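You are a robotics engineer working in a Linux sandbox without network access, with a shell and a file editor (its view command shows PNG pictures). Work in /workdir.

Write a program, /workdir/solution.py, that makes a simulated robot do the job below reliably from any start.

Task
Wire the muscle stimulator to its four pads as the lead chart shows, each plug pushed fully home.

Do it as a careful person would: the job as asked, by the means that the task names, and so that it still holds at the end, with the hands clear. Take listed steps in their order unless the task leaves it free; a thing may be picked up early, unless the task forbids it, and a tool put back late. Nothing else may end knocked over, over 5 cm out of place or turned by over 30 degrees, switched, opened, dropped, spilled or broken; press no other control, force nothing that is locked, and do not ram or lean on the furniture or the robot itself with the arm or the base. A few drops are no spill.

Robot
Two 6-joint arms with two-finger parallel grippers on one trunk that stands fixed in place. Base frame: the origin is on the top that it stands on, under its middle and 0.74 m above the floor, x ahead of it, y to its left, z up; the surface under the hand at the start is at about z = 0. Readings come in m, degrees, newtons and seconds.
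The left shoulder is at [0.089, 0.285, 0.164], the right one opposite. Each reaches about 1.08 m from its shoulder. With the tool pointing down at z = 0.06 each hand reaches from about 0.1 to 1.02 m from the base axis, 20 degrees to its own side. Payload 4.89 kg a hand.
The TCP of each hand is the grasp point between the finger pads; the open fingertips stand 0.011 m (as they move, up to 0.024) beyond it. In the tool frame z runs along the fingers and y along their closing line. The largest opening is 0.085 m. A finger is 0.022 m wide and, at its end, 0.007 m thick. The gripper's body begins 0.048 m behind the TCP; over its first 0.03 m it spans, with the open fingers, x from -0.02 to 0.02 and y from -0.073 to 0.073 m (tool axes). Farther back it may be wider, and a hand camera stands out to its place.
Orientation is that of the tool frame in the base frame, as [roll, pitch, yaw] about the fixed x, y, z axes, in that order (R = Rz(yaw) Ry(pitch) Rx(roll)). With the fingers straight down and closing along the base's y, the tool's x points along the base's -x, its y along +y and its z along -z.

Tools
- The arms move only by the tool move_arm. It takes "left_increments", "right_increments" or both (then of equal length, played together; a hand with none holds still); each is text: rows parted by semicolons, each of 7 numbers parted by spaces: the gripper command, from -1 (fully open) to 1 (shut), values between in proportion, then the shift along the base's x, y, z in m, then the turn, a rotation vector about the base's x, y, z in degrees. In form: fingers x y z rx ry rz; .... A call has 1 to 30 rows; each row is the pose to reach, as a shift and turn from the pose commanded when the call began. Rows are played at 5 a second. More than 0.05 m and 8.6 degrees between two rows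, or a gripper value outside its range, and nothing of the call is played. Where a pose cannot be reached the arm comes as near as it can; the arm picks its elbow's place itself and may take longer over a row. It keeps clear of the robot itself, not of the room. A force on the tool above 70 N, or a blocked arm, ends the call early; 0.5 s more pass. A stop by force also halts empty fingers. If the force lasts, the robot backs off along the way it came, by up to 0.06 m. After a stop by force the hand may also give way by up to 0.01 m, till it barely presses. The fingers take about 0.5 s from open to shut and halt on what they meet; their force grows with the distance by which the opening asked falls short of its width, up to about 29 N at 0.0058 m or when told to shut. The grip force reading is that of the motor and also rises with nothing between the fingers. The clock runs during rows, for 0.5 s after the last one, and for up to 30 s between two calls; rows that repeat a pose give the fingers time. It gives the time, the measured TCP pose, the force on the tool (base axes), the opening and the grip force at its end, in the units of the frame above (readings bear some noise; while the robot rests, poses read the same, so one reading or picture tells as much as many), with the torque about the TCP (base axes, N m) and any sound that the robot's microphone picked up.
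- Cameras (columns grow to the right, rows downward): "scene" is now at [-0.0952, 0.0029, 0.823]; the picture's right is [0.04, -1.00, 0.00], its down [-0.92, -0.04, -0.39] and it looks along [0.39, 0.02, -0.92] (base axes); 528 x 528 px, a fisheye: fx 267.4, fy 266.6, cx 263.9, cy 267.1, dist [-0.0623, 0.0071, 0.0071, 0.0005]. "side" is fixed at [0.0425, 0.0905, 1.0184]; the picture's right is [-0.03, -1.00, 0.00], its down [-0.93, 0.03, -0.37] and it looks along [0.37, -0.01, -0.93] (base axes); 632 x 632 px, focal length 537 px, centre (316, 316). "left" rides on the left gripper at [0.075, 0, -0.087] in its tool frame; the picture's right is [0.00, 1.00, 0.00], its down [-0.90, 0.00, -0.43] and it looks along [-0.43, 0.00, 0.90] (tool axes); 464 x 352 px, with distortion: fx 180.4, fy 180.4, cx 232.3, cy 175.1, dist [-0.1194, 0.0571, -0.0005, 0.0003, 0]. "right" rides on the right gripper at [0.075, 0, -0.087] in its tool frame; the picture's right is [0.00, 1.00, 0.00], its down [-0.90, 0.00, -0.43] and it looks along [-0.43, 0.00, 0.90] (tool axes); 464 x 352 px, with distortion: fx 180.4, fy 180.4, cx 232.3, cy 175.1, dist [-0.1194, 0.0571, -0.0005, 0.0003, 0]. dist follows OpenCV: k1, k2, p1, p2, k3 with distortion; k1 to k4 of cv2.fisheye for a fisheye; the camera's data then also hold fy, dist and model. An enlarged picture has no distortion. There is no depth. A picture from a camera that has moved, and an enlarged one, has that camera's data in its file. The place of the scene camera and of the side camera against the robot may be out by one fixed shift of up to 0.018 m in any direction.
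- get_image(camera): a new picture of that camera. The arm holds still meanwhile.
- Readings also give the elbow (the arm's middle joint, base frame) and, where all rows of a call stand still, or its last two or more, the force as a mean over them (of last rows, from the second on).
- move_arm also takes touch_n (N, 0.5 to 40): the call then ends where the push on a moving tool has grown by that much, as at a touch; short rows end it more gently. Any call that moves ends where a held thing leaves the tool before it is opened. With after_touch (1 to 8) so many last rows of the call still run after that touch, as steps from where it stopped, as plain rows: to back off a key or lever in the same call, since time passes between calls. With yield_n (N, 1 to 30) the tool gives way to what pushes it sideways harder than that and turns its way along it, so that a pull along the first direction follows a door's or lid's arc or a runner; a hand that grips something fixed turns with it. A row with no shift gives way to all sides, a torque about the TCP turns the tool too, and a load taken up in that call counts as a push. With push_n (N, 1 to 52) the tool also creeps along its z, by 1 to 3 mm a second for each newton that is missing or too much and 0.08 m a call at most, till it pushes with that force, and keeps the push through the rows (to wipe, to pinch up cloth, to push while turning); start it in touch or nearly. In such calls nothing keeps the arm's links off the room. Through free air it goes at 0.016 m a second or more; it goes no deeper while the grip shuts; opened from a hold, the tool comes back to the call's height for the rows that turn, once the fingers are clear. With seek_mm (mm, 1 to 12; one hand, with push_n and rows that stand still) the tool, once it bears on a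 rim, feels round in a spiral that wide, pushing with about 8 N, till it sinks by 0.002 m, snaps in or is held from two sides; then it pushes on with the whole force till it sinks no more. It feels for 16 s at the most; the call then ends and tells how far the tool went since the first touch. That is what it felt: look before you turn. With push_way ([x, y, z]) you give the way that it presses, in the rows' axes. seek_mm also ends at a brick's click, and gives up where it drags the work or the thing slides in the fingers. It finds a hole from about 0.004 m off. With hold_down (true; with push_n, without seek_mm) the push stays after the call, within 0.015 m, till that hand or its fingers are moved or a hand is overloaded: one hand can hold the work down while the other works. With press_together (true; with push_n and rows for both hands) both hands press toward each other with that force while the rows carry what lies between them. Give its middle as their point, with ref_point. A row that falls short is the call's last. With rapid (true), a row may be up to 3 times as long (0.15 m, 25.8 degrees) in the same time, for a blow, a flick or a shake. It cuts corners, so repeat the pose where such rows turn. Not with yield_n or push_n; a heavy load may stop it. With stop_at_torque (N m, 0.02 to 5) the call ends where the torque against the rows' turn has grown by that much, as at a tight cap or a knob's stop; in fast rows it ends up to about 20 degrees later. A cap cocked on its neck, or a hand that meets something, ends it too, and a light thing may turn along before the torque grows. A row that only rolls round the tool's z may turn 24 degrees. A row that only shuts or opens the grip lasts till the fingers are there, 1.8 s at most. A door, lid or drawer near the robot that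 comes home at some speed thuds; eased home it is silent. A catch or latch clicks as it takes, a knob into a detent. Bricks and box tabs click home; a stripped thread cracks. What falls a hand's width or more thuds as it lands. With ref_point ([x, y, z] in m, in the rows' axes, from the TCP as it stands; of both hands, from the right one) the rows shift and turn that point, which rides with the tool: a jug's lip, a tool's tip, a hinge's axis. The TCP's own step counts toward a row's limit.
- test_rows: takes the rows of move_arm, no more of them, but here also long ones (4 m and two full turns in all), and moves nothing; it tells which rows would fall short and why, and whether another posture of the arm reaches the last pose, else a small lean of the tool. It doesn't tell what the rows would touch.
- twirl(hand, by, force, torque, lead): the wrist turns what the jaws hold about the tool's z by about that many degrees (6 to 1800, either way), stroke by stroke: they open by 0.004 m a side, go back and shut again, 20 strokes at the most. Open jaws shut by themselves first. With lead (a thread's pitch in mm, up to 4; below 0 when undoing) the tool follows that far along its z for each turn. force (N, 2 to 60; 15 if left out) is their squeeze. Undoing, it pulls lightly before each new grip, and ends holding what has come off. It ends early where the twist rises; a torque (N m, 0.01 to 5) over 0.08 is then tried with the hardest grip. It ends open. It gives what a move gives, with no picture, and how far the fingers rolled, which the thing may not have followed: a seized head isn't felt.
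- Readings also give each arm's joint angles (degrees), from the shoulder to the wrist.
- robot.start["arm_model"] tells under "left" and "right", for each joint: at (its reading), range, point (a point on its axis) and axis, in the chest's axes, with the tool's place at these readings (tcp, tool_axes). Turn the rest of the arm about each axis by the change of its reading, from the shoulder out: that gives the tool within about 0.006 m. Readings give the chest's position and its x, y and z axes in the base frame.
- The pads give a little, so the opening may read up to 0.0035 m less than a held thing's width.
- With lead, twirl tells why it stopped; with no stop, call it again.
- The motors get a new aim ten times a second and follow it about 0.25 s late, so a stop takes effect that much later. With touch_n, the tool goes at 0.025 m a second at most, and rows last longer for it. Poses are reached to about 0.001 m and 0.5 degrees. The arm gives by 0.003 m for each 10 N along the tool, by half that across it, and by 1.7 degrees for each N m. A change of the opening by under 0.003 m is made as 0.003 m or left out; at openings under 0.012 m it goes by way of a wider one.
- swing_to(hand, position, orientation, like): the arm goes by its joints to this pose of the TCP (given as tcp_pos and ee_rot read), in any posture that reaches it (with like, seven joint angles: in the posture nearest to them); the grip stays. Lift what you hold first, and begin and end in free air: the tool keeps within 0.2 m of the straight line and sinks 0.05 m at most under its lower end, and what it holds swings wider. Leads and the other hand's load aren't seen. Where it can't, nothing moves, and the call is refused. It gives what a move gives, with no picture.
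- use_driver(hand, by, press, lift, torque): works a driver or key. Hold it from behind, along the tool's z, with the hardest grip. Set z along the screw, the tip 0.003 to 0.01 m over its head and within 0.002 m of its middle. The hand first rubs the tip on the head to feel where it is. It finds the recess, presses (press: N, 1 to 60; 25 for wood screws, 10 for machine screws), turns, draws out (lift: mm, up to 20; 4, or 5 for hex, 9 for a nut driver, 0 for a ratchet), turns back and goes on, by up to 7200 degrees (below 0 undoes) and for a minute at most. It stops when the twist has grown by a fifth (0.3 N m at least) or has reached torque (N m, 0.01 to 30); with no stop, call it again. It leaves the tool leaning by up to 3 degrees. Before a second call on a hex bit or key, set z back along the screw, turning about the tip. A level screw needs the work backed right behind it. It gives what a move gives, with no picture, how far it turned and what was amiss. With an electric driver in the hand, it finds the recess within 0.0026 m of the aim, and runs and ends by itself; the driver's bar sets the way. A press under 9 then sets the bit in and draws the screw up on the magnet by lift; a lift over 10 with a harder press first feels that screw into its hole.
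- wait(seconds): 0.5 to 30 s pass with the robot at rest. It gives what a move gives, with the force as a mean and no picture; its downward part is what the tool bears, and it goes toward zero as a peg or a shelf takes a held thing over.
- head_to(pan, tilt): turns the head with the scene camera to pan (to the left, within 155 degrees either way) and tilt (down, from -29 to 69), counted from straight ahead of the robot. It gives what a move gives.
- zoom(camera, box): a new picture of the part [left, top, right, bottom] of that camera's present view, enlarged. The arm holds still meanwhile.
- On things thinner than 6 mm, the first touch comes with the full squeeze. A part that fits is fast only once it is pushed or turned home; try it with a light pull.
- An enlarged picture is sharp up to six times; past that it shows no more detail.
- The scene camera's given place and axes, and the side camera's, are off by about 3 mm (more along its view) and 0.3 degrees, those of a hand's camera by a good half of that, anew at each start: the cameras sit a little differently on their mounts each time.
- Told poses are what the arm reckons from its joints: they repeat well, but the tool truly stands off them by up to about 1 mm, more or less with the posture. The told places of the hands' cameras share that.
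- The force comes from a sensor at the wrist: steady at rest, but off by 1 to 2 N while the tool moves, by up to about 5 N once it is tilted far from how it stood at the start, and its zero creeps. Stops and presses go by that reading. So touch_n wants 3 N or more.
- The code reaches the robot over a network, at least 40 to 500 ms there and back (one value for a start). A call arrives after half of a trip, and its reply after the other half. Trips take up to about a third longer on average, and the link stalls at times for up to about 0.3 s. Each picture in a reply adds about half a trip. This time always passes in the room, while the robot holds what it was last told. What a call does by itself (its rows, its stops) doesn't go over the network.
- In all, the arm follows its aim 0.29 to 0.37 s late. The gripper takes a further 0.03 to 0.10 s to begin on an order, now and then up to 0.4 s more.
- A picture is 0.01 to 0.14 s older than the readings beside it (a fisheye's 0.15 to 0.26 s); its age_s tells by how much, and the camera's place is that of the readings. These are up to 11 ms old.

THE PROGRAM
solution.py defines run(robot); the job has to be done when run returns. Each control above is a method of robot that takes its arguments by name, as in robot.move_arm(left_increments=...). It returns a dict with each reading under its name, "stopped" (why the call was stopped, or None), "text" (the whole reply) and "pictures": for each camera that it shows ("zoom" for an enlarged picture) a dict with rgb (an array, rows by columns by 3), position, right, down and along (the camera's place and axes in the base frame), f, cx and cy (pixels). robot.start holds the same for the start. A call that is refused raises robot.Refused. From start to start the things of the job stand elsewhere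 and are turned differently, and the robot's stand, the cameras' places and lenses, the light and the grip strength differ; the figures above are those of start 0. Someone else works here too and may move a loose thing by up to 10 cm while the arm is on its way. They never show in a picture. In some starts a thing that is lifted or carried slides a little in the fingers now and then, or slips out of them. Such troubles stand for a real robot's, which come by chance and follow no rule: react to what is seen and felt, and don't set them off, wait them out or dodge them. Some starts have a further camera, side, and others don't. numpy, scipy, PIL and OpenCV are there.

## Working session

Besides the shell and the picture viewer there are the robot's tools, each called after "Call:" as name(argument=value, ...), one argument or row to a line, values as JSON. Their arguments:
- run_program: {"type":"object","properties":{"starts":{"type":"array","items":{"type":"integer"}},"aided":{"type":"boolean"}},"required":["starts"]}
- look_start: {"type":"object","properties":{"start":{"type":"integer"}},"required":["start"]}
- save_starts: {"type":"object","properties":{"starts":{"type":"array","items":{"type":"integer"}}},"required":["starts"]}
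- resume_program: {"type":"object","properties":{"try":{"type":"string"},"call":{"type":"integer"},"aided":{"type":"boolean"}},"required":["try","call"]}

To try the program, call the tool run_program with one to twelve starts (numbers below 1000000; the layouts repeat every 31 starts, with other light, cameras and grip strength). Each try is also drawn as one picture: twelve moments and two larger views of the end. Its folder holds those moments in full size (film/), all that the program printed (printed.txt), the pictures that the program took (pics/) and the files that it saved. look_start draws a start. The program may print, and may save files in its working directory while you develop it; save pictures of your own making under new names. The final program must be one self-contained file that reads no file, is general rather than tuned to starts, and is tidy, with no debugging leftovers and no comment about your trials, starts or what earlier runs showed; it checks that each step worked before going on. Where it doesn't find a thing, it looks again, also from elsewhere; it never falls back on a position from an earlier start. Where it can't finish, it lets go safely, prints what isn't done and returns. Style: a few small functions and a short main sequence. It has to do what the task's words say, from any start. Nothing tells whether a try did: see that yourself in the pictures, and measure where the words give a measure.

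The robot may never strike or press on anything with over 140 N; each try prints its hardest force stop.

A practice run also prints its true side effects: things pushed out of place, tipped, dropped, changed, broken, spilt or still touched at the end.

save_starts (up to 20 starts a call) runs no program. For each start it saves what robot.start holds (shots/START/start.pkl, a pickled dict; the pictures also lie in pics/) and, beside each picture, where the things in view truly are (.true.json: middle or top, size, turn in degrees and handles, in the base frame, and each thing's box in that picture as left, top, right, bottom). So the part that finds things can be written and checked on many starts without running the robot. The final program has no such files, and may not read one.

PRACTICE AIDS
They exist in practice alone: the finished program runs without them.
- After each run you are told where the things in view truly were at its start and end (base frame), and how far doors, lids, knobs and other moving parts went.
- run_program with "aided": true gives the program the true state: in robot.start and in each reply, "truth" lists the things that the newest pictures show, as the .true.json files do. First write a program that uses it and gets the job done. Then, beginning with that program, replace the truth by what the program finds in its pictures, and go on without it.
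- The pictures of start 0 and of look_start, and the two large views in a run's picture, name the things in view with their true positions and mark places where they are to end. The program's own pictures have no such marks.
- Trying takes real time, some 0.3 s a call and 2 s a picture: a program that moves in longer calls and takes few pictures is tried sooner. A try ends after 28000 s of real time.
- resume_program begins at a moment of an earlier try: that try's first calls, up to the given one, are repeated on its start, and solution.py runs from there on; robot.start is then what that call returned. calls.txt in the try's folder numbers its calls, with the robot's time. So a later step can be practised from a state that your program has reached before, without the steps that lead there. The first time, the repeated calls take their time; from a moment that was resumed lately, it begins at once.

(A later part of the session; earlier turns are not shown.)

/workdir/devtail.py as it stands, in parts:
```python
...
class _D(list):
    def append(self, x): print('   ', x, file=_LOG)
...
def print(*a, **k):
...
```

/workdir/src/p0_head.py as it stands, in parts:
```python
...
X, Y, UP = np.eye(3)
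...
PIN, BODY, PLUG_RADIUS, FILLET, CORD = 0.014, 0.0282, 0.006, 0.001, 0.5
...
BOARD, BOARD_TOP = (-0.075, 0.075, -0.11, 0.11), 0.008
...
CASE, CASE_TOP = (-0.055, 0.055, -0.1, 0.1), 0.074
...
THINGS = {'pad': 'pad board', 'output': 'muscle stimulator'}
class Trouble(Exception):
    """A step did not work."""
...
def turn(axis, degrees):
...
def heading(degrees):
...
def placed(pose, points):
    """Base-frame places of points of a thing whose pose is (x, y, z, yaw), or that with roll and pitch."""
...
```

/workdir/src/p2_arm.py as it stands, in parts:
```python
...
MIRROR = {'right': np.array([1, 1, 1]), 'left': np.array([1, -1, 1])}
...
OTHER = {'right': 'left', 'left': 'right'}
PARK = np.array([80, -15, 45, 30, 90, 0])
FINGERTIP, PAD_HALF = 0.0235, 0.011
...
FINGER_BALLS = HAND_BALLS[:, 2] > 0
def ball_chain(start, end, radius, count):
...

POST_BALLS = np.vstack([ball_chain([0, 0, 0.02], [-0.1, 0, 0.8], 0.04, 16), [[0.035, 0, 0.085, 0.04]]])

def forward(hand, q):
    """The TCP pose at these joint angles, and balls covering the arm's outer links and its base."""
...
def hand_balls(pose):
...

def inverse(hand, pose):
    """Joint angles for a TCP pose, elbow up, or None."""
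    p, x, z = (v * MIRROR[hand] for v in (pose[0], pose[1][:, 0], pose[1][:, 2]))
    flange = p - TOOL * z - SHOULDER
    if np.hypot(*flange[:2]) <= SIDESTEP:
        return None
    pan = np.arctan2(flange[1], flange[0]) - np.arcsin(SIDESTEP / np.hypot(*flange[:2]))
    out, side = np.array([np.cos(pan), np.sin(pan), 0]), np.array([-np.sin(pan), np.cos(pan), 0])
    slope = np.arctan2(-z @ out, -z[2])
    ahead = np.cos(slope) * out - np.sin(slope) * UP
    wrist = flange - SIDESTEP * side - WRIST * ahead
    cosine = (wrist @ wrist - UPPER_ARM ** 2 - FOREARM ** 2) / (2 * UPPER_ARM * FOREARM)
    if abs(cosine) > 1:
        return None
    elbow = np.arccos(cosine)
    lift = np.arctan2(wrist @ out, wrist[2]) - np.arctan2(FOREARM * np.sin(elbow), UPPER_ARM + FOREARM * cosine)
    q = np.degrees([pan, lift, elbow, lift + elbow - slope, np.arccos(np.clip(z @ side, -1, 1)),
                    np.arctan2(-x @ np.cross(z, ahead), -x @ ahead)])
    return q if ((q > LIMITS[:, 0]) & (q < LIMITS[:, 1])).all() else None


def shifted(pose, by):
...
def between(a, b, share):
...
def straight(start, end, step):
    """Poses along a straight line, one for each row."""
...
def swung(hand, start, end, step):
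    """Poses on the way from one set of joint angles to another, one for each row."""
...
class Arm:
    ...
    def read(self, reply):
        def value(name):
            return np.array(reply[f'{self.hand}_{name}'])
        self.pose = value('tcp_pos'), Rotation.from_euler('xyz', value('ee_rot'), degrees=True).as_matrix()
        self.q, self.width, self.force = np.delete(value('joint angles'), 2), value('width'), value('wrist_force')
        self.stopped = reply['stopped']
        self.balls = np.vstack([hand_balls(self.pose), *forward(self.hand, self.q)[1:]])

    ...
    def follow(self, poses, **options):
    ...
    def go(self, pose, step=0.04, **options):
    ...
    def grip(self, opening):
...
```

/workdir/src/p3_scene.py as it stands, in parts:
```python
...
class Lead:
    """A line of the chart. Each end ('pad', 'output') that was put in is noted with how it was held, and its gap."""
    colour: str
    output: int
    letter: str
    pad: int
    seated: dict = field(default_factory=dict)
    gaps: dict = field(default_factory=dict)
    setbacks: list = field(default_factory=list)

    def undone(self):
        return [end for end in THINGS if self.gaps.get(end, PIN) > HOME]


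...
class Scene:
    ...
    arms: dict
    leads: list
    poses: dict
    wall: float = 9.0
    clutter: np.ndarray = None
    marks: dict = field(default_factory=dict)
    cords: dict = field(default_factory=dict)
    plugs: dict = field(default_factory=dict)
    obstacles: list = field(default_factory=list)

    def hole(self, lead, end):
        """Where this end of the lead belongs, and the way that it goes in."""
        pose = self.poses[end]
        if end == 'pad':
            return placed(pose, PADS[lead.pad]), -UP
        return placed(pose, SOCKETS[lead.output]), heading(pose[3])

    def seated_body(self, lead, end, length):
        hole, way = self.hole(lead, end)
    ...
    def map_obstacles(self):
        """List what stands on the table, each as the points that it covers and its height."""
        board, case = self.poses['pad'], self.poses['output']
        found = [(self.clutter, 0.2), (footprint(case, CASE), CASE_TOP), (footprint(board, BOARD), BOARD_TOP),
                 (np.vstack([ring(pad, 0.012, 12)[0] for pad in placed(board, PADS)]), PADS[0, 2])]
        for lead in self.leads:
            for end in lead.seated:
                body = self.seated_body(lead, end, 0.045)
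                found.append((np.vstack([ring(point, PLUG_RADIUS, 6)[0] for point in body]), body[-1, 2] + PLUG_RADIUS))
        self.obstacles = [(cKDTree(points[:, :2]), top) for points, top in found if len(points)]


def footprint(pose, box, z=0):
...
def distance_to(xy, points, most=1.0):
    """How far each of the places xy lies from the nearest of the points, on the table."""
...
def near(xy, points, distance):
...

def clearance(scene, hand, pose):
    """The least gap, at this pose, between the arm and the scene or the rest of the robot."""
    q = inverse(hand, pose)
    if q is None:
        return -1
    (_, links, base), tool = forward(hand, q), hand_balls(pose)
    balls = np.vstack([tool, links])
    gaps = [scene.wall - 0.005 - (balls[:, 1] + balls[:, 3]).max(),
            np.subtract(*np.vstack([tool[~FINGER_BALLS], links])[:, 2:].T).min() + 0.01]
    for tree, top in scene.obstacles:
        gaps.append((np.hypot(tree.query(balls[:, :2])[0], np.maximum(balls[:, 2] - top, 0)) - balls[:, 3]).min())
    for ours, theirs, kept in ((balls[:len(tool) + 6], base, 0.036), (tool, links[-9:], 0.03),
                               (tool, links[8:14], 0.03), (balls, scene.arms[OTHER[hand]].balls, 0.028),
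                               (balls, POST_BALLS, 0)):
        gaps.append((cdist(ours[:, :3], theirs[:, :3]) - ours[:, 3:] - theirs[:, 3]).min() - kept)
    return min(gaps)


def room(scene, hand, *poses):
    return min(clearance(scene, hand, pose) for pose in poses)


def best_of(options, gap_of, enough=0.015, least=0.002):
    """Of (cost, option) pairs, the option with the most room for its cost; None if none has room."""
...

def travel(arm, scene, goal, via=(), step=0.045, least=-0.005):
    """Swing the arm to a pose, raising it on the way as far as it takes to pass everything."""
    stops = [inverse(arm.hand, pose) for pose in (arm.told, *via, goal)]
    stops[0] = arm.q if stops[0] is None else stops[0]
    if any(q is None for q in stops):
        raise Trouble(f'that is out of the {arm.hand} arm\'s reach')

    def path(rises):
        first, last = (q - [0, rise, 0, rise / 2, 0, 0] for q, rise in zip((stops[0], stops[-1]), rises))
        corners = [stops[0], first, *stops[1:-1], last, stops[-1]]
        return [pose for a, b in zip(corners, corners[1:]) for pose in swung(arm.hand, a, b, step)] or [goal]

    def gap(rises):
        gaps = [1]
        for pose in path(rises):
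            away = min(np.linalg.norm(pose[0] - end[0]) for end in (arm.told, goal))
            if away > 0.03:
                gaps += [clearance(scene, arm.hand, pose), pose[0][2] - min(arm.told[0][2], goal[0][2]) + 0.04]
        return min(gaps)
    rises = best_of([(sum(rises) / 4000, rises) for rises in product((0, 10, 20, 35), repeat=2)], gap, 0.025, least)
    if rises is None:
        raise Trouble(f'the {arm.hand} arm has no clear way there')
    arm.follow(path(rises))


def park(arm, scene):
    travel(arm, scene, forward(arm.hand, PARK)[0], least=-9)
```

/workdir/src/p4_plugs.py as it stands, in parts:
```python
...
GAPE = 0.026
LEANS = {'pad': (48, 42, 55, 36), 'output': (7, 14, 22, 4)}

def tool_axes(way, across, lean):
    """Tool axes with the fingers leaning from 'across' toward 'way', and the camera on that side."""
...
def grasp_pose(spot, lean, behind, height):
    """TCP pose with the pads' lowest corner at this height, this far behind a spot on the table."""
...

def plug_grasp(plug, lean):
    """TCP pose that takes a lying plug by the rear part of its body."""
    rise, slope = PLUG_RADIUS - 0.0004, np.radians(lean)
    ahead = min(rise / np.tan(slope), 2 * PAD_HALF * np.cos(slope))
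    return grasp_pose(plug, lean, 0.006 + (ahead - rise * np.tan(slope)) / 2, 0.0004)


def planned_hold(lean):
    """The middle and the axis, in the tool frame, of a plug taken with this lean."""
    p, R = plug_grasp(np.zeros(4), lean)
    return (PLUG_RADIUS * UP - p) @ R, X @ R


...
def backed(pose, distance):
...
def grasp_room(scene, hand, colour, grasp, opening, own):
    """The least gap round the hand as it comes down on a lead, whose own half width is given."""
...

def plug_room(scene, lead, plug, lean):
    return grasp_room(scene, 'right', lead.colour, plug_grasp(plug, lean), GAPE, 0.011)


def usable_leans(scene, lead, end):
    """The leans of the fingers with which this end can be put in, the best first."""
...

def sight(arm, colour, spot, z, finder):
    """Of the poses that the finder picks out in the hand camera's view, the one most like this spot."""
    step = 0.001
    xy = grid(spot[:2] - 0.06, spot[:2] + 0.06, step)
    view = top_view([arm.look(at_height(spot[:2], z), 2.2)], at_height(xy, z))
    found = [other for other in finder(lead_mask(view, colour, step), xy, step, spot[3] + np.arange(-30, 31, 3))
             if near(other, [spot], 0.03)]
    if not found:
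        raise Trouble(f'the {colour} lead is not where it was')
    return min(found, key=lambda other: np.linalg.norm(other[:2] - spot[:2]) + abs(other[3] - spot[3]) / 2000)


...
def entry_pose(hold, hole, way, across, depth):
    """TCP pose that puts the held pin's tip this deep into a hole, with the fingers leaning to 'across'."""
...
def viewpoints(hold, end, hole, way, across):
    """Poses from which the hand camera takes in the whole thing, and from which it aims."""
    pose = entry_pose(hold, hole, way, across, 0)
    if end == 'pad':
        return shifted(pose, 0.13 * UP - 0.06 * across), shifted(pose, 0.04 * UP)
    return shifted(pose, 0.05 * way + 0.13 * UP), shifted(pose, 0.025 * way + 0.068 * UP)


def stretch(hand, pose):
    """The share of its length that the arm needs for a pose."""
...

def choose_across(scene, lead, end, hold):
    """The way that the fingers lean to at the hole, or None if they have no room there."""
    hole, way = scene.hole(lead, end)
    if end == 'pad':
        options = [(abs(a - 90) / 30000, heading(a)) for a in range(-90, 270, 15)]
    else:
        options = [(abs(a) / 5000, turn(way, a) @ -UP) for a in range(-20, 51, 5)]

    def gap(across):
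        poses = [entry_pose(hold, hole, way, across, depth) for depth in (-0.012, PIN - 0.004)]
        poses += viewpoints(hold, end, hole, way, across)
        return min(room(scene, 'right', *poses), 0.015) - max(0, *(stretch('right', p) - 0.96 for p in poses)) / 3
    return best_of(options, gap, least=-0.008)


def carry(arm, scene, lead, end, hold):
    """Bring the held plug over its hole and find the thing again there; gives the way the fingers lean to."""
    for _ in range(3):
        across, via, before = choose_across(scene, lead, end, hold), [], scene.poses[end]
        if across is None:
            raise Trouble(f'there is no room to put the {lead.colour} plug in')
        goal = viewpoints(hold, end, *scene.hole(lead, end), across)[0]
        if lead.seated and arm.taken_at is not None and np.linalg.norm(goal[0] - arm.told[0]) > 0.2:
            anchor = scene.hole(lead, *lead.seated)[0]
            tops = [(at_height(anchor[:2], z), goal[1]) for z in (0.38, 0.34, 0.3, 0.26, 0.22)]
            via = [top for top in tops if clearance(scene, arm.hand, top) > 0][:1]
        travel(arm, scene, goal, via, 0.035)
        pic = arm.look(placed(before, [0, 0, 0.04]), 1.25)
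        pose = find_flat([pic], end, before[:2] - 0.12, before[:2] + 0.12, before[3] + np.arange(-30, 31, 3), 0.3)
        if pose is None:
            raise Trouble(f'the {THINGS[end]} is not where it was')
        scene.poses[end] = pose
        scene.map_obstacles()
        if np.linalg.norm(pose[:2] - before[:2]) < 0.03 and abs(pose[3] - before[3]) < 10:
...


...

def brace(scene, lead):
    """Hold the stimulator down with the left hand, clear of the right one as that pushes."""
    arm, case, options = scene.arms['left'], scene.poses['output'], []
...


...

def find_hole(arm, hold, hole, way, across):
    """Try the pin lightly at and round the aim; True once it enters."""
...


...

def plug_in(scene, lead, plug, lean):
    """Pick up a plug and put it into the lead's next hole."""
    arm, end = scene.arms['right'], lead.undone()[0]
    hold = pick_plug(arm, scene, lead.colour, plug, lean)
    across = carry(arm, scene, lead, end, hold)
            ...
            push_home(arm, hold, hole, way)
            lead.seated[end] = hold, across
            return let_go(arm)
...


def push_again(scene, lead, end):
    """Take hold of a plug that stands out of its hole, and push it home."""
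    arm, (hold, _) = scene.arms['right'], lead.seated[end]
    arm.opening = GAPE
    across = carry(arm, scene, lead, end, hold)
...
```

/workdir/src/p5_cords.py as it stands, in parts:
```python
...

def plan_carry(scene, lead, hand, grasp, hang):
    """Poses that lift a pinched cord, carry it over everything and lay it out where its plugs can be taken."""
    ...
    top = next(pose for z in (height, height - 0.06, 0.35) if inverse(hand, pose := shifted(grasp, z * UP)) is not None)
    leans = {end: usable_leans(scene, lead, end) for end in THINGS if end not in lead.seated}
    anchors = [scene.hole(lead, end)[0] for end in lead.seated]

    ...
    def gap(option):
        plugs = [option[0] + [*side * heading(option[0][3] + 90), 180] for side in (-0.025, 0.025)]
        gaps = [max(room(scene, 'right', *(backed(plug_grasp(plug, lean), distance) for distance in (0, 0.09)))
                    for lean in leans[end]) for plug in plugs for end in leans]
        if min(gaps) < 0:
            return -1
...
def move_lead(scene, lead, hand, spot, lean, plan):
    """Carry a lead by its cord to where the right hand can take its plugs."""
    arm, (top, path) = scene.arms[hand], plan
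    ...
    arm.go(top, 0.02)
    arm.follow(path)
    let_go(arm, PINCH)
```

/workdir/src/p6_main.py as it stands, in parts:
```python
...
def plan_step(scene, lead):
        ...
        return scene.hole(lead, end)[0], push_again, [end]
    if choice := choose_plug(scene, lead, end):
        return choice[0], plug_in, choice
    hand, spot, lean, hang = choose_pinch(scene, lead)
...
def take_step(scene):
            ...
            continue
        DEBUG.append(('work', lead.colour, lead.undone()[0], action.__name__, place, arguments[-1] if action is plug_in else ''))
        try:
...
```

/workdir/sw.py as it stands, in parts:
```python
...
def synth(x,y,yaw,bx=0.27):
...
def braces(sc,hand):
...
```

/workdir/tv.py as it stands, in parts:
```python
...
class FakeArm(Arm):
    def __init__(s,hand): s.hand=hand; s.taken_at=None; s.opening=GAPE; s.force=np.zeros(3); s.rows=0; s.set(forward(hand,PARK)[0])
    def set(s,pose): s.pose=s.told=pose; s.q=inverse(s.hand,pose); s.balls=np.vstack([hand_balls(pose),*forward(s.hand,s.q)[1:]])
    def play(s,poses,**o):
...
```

```bash
cd /workdir; python - <<'E'
s=open('src/p2_arm.py').read()
s=s.replace("ball_chain([0, 0, 0.02], [-0.1, 0, 0.8], 0.04, 16), [[0.035, 0, 0.085, 0.04]]","ball_chain([0, 0, 0.02], [-0.1, 0, 0.8], 0.03, 20), [[0.035, 0, 0.085, 0.03]]")
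s=s.replace('''def inverse(hand, pose):''','''def arm_balls(hand, q):
    pose, links, base = forward(hand, q)
    return np.vstack([hand_balls(pose), links, base])


def gaps_between(ours, theirs):
    """For each of our balls, the gap to the nearest of theirs."""
    return (cdist(ours[:, :3], theirs[:, :3]) - theirs[:, 3]).min(1) - ours[:, 3]


def inverse(hand, pose):''')
s=s.replace("np.vstack([hand_balls(self.pose), *forward(self.hand, self.q)[1:]])","arm_balls(self.hand, self.q)")
s=s.replace("PARK = np.array","ARMS_APART = 0.03\nPARK = np.array")
open('src/p2_arm.py','w').write(s)

s=open('src/p3_scene.py').read()
s=s.replace("    setbacks: list = field(default_factory=list)\n","    setbacks: list = field(default_factory=list)\n    moved: bool = False\n")
s=s.replace("    obstacles: list = field(default_factory=list)\n","    obstacles: list = field(default_factory=list)\n    braces: dict = field(default_factory=dict)\n")
s=s.replace("top) for points, top in found if len(points)]\n","top) for points, top in found if len(points)]\n        self.braces = {}\n")
a=s.index('def clearance'); b=s.index('def room')
s=s[:a]+'''def clearance(scene, hand, pose, alone=False):
    """The least gap, at this pose, between the arm and the scene, itself and (unless alone) the other arm."""
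    q = inverse(hand, pose)
    if q is None:
        return -1
    (_, links, base), tool = forward(hand, q), hand_balls(pose)
    balls = np.vstack([tool, links])
    gaps = [scene.wall - 0.005 - (balls[:, 1] + balls[:, 3]).max(),
            np.subtract(*np.vstack([tool[~FINGER_BALLS], links])[:, 2:].T).min() + 0.01,
            gaps_between(balls[:len(tool) + 6], base).min() - 0.036, gaps_between(tool, links[8:]).min() - 0.03,
            gaps_between(balls, POST_BALLS).min()]
    for tree, top in scene.obstacles:
        gaps.append((np.hypot(tree.query(balls[:, :2])[0], np.maximum(balls[:, 2] - top, 0)) - balls[:, 3]).min())
    if not alone:
        gaps.append(gaps_between(np.vstack([balls, base]), scene.arms[OTHER[hand]].balls).min() - ARMS_APART)
    return min(gaps)


'''+s[b:]
a=s.index('def travel'); b=s.index('def park')
s=s[:a]+'''def travel(arm, scene, goal, via=(), step=0.045, least=-0.005):
    """Swing the arm to a pose, raising it or swinging it out on the way as far as it takes to pass everything."""
    stops = [inverse(arm.hand, pose) for pose in (arm.told, *via, goal)]
    stops[0] = arm.q if stops[0] is None else stops[0]
    if any(q is None for q in stops):
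        raise Trouble(f'that is out of the {arm.hand} arm\\'s reach')

    def path(detours):
        first, last = (q - [out, rise, 0, rise / 2, 0, 0] for q, (out, rise) in zip((stops[0], stops[-1]), detours))
        corners = [stops[0], first, *stops[1:-1], last, stops[-1]]
        return [pose for a, b in zip(corners, corners[1:]) for pose in swung(arm.hand, a, b, step)] or [goal]

    def gap(detours):
        least_gap, floor = 1, min(arm.told[0][2], goal[0][2]) - 0.04
        for pose in path(detours):
            if least_gap > least and min(np.linalg.norm(pose[0] - end[0]) for end in (arm.told, goal)) > 0.03:
                least_gap = min(least_gap, clearance(scene, arm.hand, pose), pose[0][2] - floor)
        return least_gap
    options = product([(0, 0), (0, 10), (0, 20), (0, 35), (15, 5), (30, 15)], repeat=2)
    detours = best_of([(np.sum(detours) / 4000, detours) for detours in options], gap, 0.025, least)
    if detours is None:
        raise Trouble(f'the {arm.hand} arm has no clear way there')
    arm.follow(path(detours))


'''+s[b:]
open('src/p3_scene.py','w').write(s)

s=open('src/p4_plugs.py').read()
s=s.replace("'output': (7, 14, 22, 4)}","'output': (7, 16, -5, -12)}")
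a=s.index('def plug_grasp'); b=s.index('def planned_hold')
s=s[:a]+'''def plug_grasp(plug, lean):
    """TCP pose that takes a lying plug by the rear part of its body."""
    rise, slope = PLUG_RADIUS - 0.0004, np.radians(abs(lean))
    span = min(rise / np.tan(slope), 2 * PAD_HALF * np.cos(slope)) - rise * np.tan(slope)
    return grasp_pose(plug, lean, 0.006 + max(-lean / 2000, 0) + np.sign(lean) * span / 2, 0.0004)


'''+s[b:]
a=s.index('def plug_room'); b=s.index('def sight')
s=s[:a]+'''def plug_room(scene, lead, plug, hand, lean):
    return grasp_room(scene, hand, lead.colour, plug_grasp(plug, lean), GAPE, 0.011)


def usable_grips(scene, lead, end):
    """(cost, hand, lean of the fingers) for each way in which this end can be put in."""
    grips = []
    for hand, (rank, lean) in product(MIRROR, enumerate(LEANS[end])):
        if choice := choose_across(scene, lead, end, hand, planned_hold(lean)):
            grips.append((0.002 * rank + choice[1], hand, lean))
    if not grips:
        raise Trouble(f'its {end} is out of reach')
    return grips


def setbacks_at(lead, spot):
    return sum(near(spot, [other], 0.025) for other in lead.setbacks)


def lies_well(scene, lead):
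    """Whether a loose lead lies near its pad, under nothing and with nothing tall in between."""
    marks, hole = scene.marks[lead.colour], scene.hole(lead, 'pad')[0]
    if len(scene.plugs[lead.colour]) < 2 or not near(np.array(scene.plugs[lead.colour]), [hole], 0.47).all():
        return False
    tall = np.vstack([scene.clutter, footprint(scene.poses['output'], CASE)[:, :2]])
    return lead.moved or not (near(np.linspace(marks[::10], hole[:2], 20), tall, 0.012).any()
                              or near(marks, footprint(scene.poses['pad'], BOARD), 0.005).any())


def choose_plug(scene, lead, grips):
    """(plug, hand, lean) for the lead's next end, such that a loose second plug can be taken after it; or None."""
    plugs, end = scene.plugs[lead.colour], lead.undone()[0]
    if not lead.seated and not lies_well(scene, lead):
        return None

    def gap(option):
        second = [other for other in plugs if other is not option[0]]
        return min([plug_room(scene, lead, *option)]
                   + [max(plug_room(scene, lead, other, *grip[1:]) for grip in grips['output']) for other in second])
    return best_of([(cost + distance_to(plug, [scene.hole(lead, end)[0]]) / 1000 + 0.004 * setbacks_at(lead, plug),
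                     (plug, hand, lean))
                    for plug in plugs for cost, hand, lean in grips[end] if setbacks_at(lead, plug) < 2], gap)


'''+s[b:]
s=s.replace("shifted(pose, 0.05 * way + 0.13 * UP), shifted","shifted(pose, 0.05 * way + 0.06 * UP - 0.08 * across), shifted")
a=s.index('def choose_across'); b=s.index('def carry')
s=s[:a]+'''def brace_options(scene, hand):
    """Costs and poses for pressing on the stimulator with this hand, and the balls that then cover its arm."""
    if hand not in scene.braces:
        found = []
        for v, side, lean, yaw in product((-0.065, 0, 0.065), range(-120, 121, 30), (15, 35, 55), (-90, 0, 90, 180)):
            R = turn(heading(side + 90), lean) @ tool_axes(heading(yaw), -UP, 0)
            pose = placed(scene.poses['output'], [0.025, v, CASE_TOP + 0.018]) - FINGERTIP * R[:, 2], R
            if stretch(hand, pose) < 0.97 and clearance(scene, hand, pose, alone=True) > 0.006:
                found.append((lean / 10000, pose, arm_balls(hand, inverse(hand, pose))))
        scene.braces[hand] = found
    return scene.braces[hand]


def brace_gaps(scene, hand, poses):
    """For each way of bracing with the other hand, the room that it leaves this one at these poses."""
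    options = brace_options(scene, OTHER[hand])
    if not options or any(inverse(hand, pose) is None for pose in poses):
        return np.array([-1])
    ours = np.vstack([arm_balls(hand, inverse(hand, pose)) for pose in poses])
    return gaps_between(np.vstack([balls for *_, balls in options]), ours).reshape(len(options), -1).min(1) - ARMS_APART


def choose_across(scene, lead, end, hand, hold):
    """The way that the fingers lean to at the hole, and its cost; None if they have no room there."""
    hole, way = scene.hole(lead, end)
    if end == 'pad':
        options = [(abs(a - 90) / 30000, heading(a) * MIRROR[hand]) for a in range(-90, 270, 15)]
    else:
        options = [(a ** 2 / 250000, turn(way, a) @ -UP) for a in range(-55, 56, 5)]

    def gap(option):
        poses = [entry_pose(hold, hole, way, option[0], depth) for depth in (-0.012, PIN)]
        views = viewpoints(hold, end, hole, way, option[0])
        least = min(room(scene, hand, *poses, *views), *((0.985 - stretch(hand, pose)) / 3 for pose in (*poses, *views)))
        return min(least, brace_gaps(scene, hand, poses).max() / 2) if end == 'output' and least > 0 else least
    return best_of([(cost, (across, cost)) for cost, across in options], gap, 0.008, 0)


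'''+s[b:]
s=s.replace('''        across, via, before = choose_across(scene, lead, end, hold), [], scene.poses[end]
        if across is None:
            raise Trouble(f'there is no room to put the {lead.colour} plug in')
''','''        choice = choose_across(scene, lead, end, arm.hand, hold)
        if choice is None:
            raise Trouble('there is no room to put its plug in')
        across, via, before = choice[0], [], scene.poses[end]
''')
a=s.index('def brace(scene'); b=s.index('def find_hole')
s=s[:a]+'''def brace(scene, hand, home):
    """Hold the stimulator down with the other hand, clear of this one as it pushes on to the home pose."""
    arm, gaps = scene.arms[OTHER[hand]], brace_gaps(scene, hand, [scene.arms[hand].pose, home])
    pose = best_of([(cost, (pose, gap)) for (cost, pose, _), gap in zip(brace_options(scene, arm.hand), gaps)],
                   lambda option: min(option[1], 0.015 + clearance(scene, arm.hand, backed(option[0], 0.06))),
                   0.04, -0.005)
    if pose is None:
        raise Trouble('there is no room to hold the stimulator')
    arm.opening = 0.004
    travel(arm, scene, backed(pose[0], 0.06))
    arm.go(pose[0], 0.02)
    free = arm.force[2]
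    arm.play([arm.told] * 10, push_n=25, push_way=[0, 0, -1], hold_down=True)
    if arm.force[2] - free < 12:
        raise Trouble(f'the {arm.hand} hand does not bear on the stimulator')


def unbrace(scene):
    for arm in scene.arms.values():
        if arm.opening == 0.004 and arm.pose[0][2] < 0.2:
            clear = shifted(arm.pose, 0.018 * UP)
            arm.play([clear] + straight(clear, backed(clear, 0.06), 0.03))
            park(arm, scene)


'''+s[b:]
s=s.replace('''def plug_in(scene, lead, plug, lean):
    """Pick up a plug and put it into the lead's next hole."""
    arm, end = scene.arms['right'], lead.undone()[0]
''','''def plug_in(scene, lead, plug, hand, lean):
    """Pick up a plug and put it into the lead's next hole."""
    arm, end = scene.arms[hand], lead.undone()[0]
''')
s=s.replace("            brace(scene, lead)\n        if find_hole","            brace(scene, hand, entry_pose(hold, hole, way, across, PIN))\n        if find_hole")
s=s.replace("lead.seated[end] = hold, across","lead.seated[end] = hand, hold")
s=s.replace('''    arm, (hold, _) = scene.arms['right'], lead.seated[end]
''','''    hand, hold = lead.seated[end]
    arm = scene.arms[hand]
''')
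s=s.replace("        brace(scene, lead)\n    push_home","        brace(scene, hand, entry_pose(hold, hole, way, across, PIN))\n    push_home")
open('src/p4_plugs.py','w').write(s)

s=open('src/p5_cords.py').read()
s=s.replace("def plan_carry(scene, lead, hand, grasp, hang):","def plan_carry(scene, lead, grips, hand, grasp, hang):")
s=s.replace("    leans = {end: usable_leans(scene, lead, end) for end in THINGS if end not in lead.seated}\n","")
s=s.replace('''        gaps = [max(room(scene, 'right', *(backed(plug_grasp(plug, lean), distance) for distance in (0, 0.09)))
                    for lean in leans[end]) for plug in plugs for end in leans]
''','''        gaps = [max(room(scene, taker, *(backed(plug_grasp(plug, lean), distance) for distance in (0, 0.09)))
                    for _, taker, lean in sorted(choices)[:3]) for plug in plugs for choices in grips.values()]
''')
s=s.replace("to where the right hand can take its plugs","to where its plugs can be taken")
s=s.replace("    arm.follow(path)\n","    lead.moved = True\n    arm.follow(path)\n")
open('src/p5_cords.py','w').write(s)

s=open('src/p6_main.py').read()
s=s.replace('''    if choice := choose_plug(scene, lead, end):
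''','''    grips = {end: usable_grips(scene, lead, end) for end in THINGS if end not in lead.seated}
    if choice := choose_plug(scene, lead, grips):
''')
s=s.replace("plan_carry(scene, lead, hand,","plan_carry(scene, lead, grips, hand,")
s=s.replace("arguments[-1] if action is plug_in","arguments[1:] if action is plug_in")
open('src/p6_main.py','w').write(s)
s=open('tv.py').read()
s=s.replace("s.balls=np.vstack([hand_balls(pose),*forward(s.hand,s.q)[1:]])","s.balls=arm_balls(s.hand,s.q)")
open('tv.py','w').write(s)
E
cat > sw2.py <<'E'
from sw import *
full=len(sys.argv)>1
for y in (0.2,0.35,0.4,0.45,0.5,0.55):
  for x in (0.30,0.34,0.38):
    t0=time.time(); line=f'{x} {y} '
    for k in range(4):
        sc=synth(x,y,0.); l=sc.leads[k]
        for o in sc.leads:
            if o is not l and (full or o.output<k): o.seated={'pad':0,'output':0}
        l.seated={'pad':0}; sc.map_obstacles()
        try:
            g=sorted(usable_grips(sc,l,'output')); c,hand,lean=g[0]; hold=planned_hold(lean); ac=choose_across(sc,l,'output',hand,hold)[0]; h,w=sc.hole(l,'output')
            o=f"{hand[0]}{lean}/{np.degrees(np.arcsin(ac[1])):.0f} ({sum(a[1]=='right' for a in g)}{sum(a[1]=='left' for a in g)})"
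            sc.arms[hand].set(entry_pose(hold,h,w,ac,-0.012)); brace(sc,hand,entry_pose(hold,h,w,ac,PIN)); A=sc.arms[OTHER[hand]]; o+=f' g{(gaps_between(A.balls,sc.arms[hand].balls).min())*1e3:.0f} r{A.rows}'; unbrace(sc)
        except Trouble as t: o=str(t)[-22:]
        line+='| '+o.ljust(24)
    print(line,f'{time.time()-t0:.0f}s',flush=True)
E
(python sw2.py > /tmp/o1 2>&1 &  python sw2.py full > /tmp/o2 2>&1; wait); cat /tmp/o1; echo; cat /tmp/o2
```

```text
0.3 0.2 | l7/15 (24) g75 r34      | l7/5 (44) g78 r42       | l7/0 (44) g65 r40       | l7/0 (44) g84 r40        8s
0.34 0.2 | l7/10 (34) g81 r35      | l7/5 (44) g78 r41       | l7/0 (44) g65 r43       | l7/0 (44) g94 r43        7s
0.38 0.2 | r7/-5 (34) g52 r39      | l7/0 (44) g83 r36       | l7/0 (44) g65 r43       | l7/0 (44) g94 r42        9s
0.3 0.35 | output is out of reach  | r-5/25 (32) g36 r37     | r-5/10 (43) g33 r37     | l7/20 (44) g97 r37       7s
0.34 0.35 | r7/25 (21) g46 r31      | r16/20 (43) g38 r42     | r7/25 (44) g59 r34      | l7/15 (44) g88 r38       12s
0.38 0.35 | r7/25 (23) g53 r36      | r7/25 (44) g52 r34      | r7/10 (44) g54 r34      | r7/0 (44) g53 r34        8s
0.3 0.4 | l-12/-50 (01) g66 r40   | output is out of reach  | l7/50 (01) g70 r40      | l7/35 (44) g84 r40       7s
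0.34 0.4 | l-12/0 (02) g82 r38     | l-12/0 (21) g65 r47     | r7/30 (42) g39 r35      | r7/20 (44) g44 r35       8s
0.38 0.4 | r7/25 (23) g50 r32      | r16/20 (42) g41 r44     | r7/25 (44) g59 r35      | r7/10 (44) g46 r35       10s
0.3 0.45 | l7/-45 (03) g59 r41     | output is out of reach  | output is out of reach  | r-5/35 (33) g40 r33      6s
0.34 0.45 | l7/-35 (04) g69 r46     | l-12/0 (01) g65 r48     | l-12/-5 (11) g34 r47    | r7/35 (43) g43 r35       9s
0.38 0.45 | l7/-10 (24) g74 r44     | l7/-30 (33) g73 r44     | l-5/-5 (32) g43 r47     | r7/25 (43) g46 r37       11s
0.3 0.5 | l-5/-5 (03) g31 r54     | output is out of reach  | output is out of reach  | r-12/45 (11) g41 r34     8s
0.34 0.5 | l7/-10 (04) g40 r50     | l7/-30 (03) g40 r50     | l-12/-5 (01) g34 r49    | r7/50 (32) g37 r35       12s
0.38 0.5 | l7/-5 (14) g76 r45      | l7/-10 (14) g78 r45     | l7/-25 (23) g71 r47     | r-5/30 (42) g50 r56      11s
0.3 0.55 | has no clear way there  | l-12/0 (01) g40 r48     | l-12/-10 (01) g37 r47   | output is out of reach   9s
0.34 0.55 | l7/0 (04) g58 r50       | l7/-10 (04) g58 r48     | has no clear way there  | r-12/45 (10) g40 r37     11s
0.38 0.55 | l7/0 (04) g78 r49       | l7/-5 (04) g80 r50      | l7/-10 (04) g70 r52     | l7/-25 (31) g56 r52      13s

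0.3 0.2 | l7/15 (24) g75 r34      | l7/5 (44) g78 r47       | l7/0 (44) g65 r40       | l7/0 (44) g84 r40        8s
0.34 0.2 | r7/0 (34) g44 r34       | l7/5 (44) g78 r41       | l7/0 (44) g65 r43       | l7/0 (44) g94 r43        10s
0.38 0.2 | r7/-5 (34) g52 r39      | l7/0 (44) g83 r36       | l7/0 (44) g65 r43       | l7/0 (44) g94 r42        9s
0.3 0.35 | output is out of reach  | r-5/25 (10) g36 r37     | r-5/10 (21) g33 r37     | l7/20 (44) g97 r37       7s
0.34 0.35 | r7/25 (11) g46 r31      | r7/25 (41) g32 r33      | r7/20 (43) g49 r34      | l7/15 (44) g88 r38       11s
0.38 0.35 | r7/15 (22) g47 r38      | r7/20 (42) g43 r35      | r7/10 (43) g54 r34      | r7/0 (44) g53 r34        9s
0.3 0.4 | l-12/-50 (01) g66 r40   | output is out of reach  | output is out of reach  | l7/35 (44) g84 r40       6s
0.34 0.4 | l-12/0 (02) g82 r38     | l-12/0 (11) g65 r47     | r7/25 (31) g34 r35      | r7/20 (44) g44 r35       9s
0.38 0.4 | r7/25 (23) g50 r32      | r7/30 (42) g34 r42      | r7/20 (42) g40 r35      | r7/10 (44) g46 r35       11s
0.3 0.45 | l7/-45 (03) g59 r41     | output is out of reach  | output is out of reach  | r-5/35 (33) g40 r33      6s
0.34 0.45 | l7/-35 (04) g69 r46     | l-12/0 (01) g65 r48     | l-12/-5 (01) g34 r47    | r7/35 (43) g43 r35       9s
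0.38 0.45 | l7/-10 (14) g74 r44     | l7/-30 (23) g73 r44     | l-5/-5 (22) g43 r47     | r7/25 (43) g46 r37       11s
0.3 0.5 | l-5/-5 (03) g31 r54     | output is out of reach  | output is out of reach  | r-12/45 (11) g41 r34     8s
0.34 0.5 | l7/-10 (04) g40 r50     | l7/-30 (03) g40 r50     | l-12/-5 (01) g34 r49    | r7/50 (32) g37 r35       12s
0.38 0.5 | l7/-5 (14) g76 r45      | l7/-10 (14) g78 r45     | l7/-25 (13) g71 r47     | r-5/30 (42) g50 r56      12s
0.3 0.55 | has no clear way there  | l-12/0 (01) g40 r48     | l-12/-10 (01) g37 r47   | output is out of reach   10s
0.34 0.55 | l7/0 (04) g58 r50       | l7/-10 (04) g58 r48     | has no clear way there  | r-12/45 (10) g40 r37     11s
0.38 0.55 | l7/0 (04) g78 r49       | l7/-5 (04) g80 r50      | l7/-10 (04) g70 r52     | l7/-25 (31) g56 r52      14s
```

```bash
cd /workdir && ls && wc -l src/*.py && cat build.sh devtail.py && cat src/p0_head.py
```

```text
__pycache__
br.py
build.sh
cal.py
cal2.py
devlib.py
devtail.py
fitc.py
held.py
meas.py
mm.py
mont.py
pics
plan.py
pm.py
pm2.py
rect.py
runs
seat.py
seg.py
shots
solution.py
src
start0
sw.py
sw2.py
t1.py
t2.py
t3.py
t4.py
t5.py
t6.py
tab.py
tv.py
tv1.py
v
vz.py
zz.py
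   81 src/p0_head.py
  350 src/p1_vision.py
  168 src/p2_arm.py
  280 src/p3_scene.py
  339 src/p4_plugs.py
   97 src/p5_cords.py
   88 src/p6_main.py
 1403 total
#!/bin/bash
# build.sh [final | trialfile]
cd /workdir
if [ "$1" = final ]; then cat src/p[0-8]*.py | grep -v DEBUG | cat -s > /dev/null; python strip.py; else cat src/p[0-8]*.py $1 devtail.py > solution.py; fi
python -m py_compile solution.py


# ---- dev wrapper
import pickle, time, sys
np.set_printoptions(precision=4, suppress=True, linewidth=220)
_LOG = open('log.txt', 'w', buffering=1)
class _D(list):
    def append(self, x): print('   ', x, file=_LOG)
DEBUG = _D()
class _Spy:
    def __init__(s, r): s.r, s.start, s.Refused, s.n, s.calls, s.last, s.t0 = r, r.start, r.Refused, 0, 0, r.start, time.time()
    def __getattr__(s, name):
        def call(**kw):
            out = getattr(s.r, name)(**kw); s.calls += 1
            f = sys._getframe(1); who = []
            while f and len(who) < 4:
                if f.f_code.co_name not in ('play', 'follow', 'go', '<listcomp>', 'call', '<lambda>'): who.append(f.f_code.co_name)
                f = f.f_back
            who = '<'.join(who[:3])
            if name == 'move_arm':
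                s.last = out; h = 'left' if 'left_increments' in kw else 'right'
                print(s.calls, f"t{out['t']:.0f}", who, h[0], np.array(out[h+'_tcp_pos']), np.round(out[h+'_ee_rot']).astype(int).tolist(), 'F', out[h+'_wrist_force'], 'w', out[h+'_width'], out[h+'_finger_force'], out['stopped'] or '', file=_LOG)
            elif name == 'zoom':
                pic = out['pictures']['zoom']; s.n += 1
                pickle.dump({'pic': pic, 'who': who, 'cam': kw['camera'], 'truth': out.get('truth'), 'read': {k: v for k, v in s.last.items() if k not in ('pictures', 'truth', 'arm_model')}}, open(f'z{s.n:03d}.pkl', 'wb'))
                print(s.calls, f'z{s.n:03d}', who, kw['camera'], f'real {time.time()-s.t0:.0f}', file=_LOG)
            return out
        return call
_run = globals().get('trial') or run
_print = print
def print(*a, **k):
    _print(*a, **k)
    if 'file' not in k: _print('##', *a, file=_LOG)
def run(robot):
    _run(_Spy(robot))
"""Wire the muscle stimulator to its four pads as the lead chart shows.

The head camera surveys the table and reads the chart. The right hand seats each lead's plugs,
first in the pad, then in the output, aiming with its own camera. A lead that it cannot take
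where it lies is carried by its cord to a free place first. Lengths are in m, angles in degrees.
"""
from contextlib import suppress
from dataclasses import dataclass, field
from itertools import product

import cv2
import numpy as np
from scipy import ndimage
from scipy.optimize import least_squares, linear_sum_assignment
from scipy.spatial import cKDTree
from scipy.spatial.distance import cdist
from scipy.spatial.transform import Rotation

X, Y, UP = np.eye(3)

HUES = {'red': -30, 'blue': 113, 'yellow': -80, 'green': -163}
CHROMA = {'red': 0.8, 'blue': 0.75, 'yellow': 0.9, 'green': 0.47}
GLYPHS = {'A': '01110 01110 01010 01010 11011 11111 11011', 'B': '11110 11011 11011 11110 11011 11011 11111',
          'C': '01110 11011 11010 11000 11000 11011 01110', 'D': '11110 11011 11011 11011 11011 11011 11110'}

PIN, BODY, PLUG_RADIUS, FILLET, CORD = 0.014, 0.0282, 0.006, 0.001, 0.5
SLEEVE, SLEEVE_RADII = 0.01, (0.004, 0.0028)
BOARD, BOARD_TOP = (-0.075, 0.075, -0.11, 0.11), 0.008
DISC_RADIUS, DISC_TOP, HOLE_RADIUS = 0.0289, 0.01, 0.0023
PADS = np.array([[u, v, 0.028] for u in (0.037, -0.037) for v in (0.045, -0.045)])
CASE, CASE_TOP = (-0.055, 0.055, -0.1, 0.1), 0.074
LABEL, DISPLAY = (-0.02, 0.0435, -0.0878, 0.0878), (-0.0136, 0.0152, -0.0002, 0.08)
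SOCKETS = np.array([[-0.055, v, 0.036] for v in (0.066, 0.022, -0.022, -0.066)])
HOME = 0.002
THINGS = {'pad': 'pad board', 'output': 'muscle stimulator'}


class Trouble(Exception):
    """A step did not work."""


# ---------------------------------------------------------------- geometry

def unit(v):
    return v / np.linalg.norm(v, axis=-1, keepdims=True)


def turn(axis, degrees):
    return Rotation.from_rotvec(np.asarray(axis) * degrees, degrees=True).as_matrix()


def angle_of(R):
    return np.degrees(np.arccos(np.clip((np.trace(R) - 1) / 2, -1, 1)))


def heading(degrees):
    return turn(UP, degrees)[:, 0]


def tilted(pose):
    return turn(UP, pose[3]) @ turn([*pose[4:], 0, 0, 0][:3], 1)


def placed(pose, points):
    """Base-frame places of points of a thing whose pose is (x, y, z, yaw), or that with roll and pitch."""
    return np.asarray(points) @ tilted(pose).T + pose[:3]


def grid(low, high, step):
    """Points (x, y) of a rectangle, x along the rows."""
    return np.stack(np.meshgrid(*(np.arange(a, b + step / 2, step) for a, b in zip(low, high)), indexing='ij'), -1)


def at_height(xy, z):
    return np.concatenate([xy, np.full(np.shape(xy)[:-1] + (1,), z)], -1)


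def inside(u, v, box):
    return (u > box[0]) & (u < box[1]) & (v > box[2]) & (v < box[3])
```

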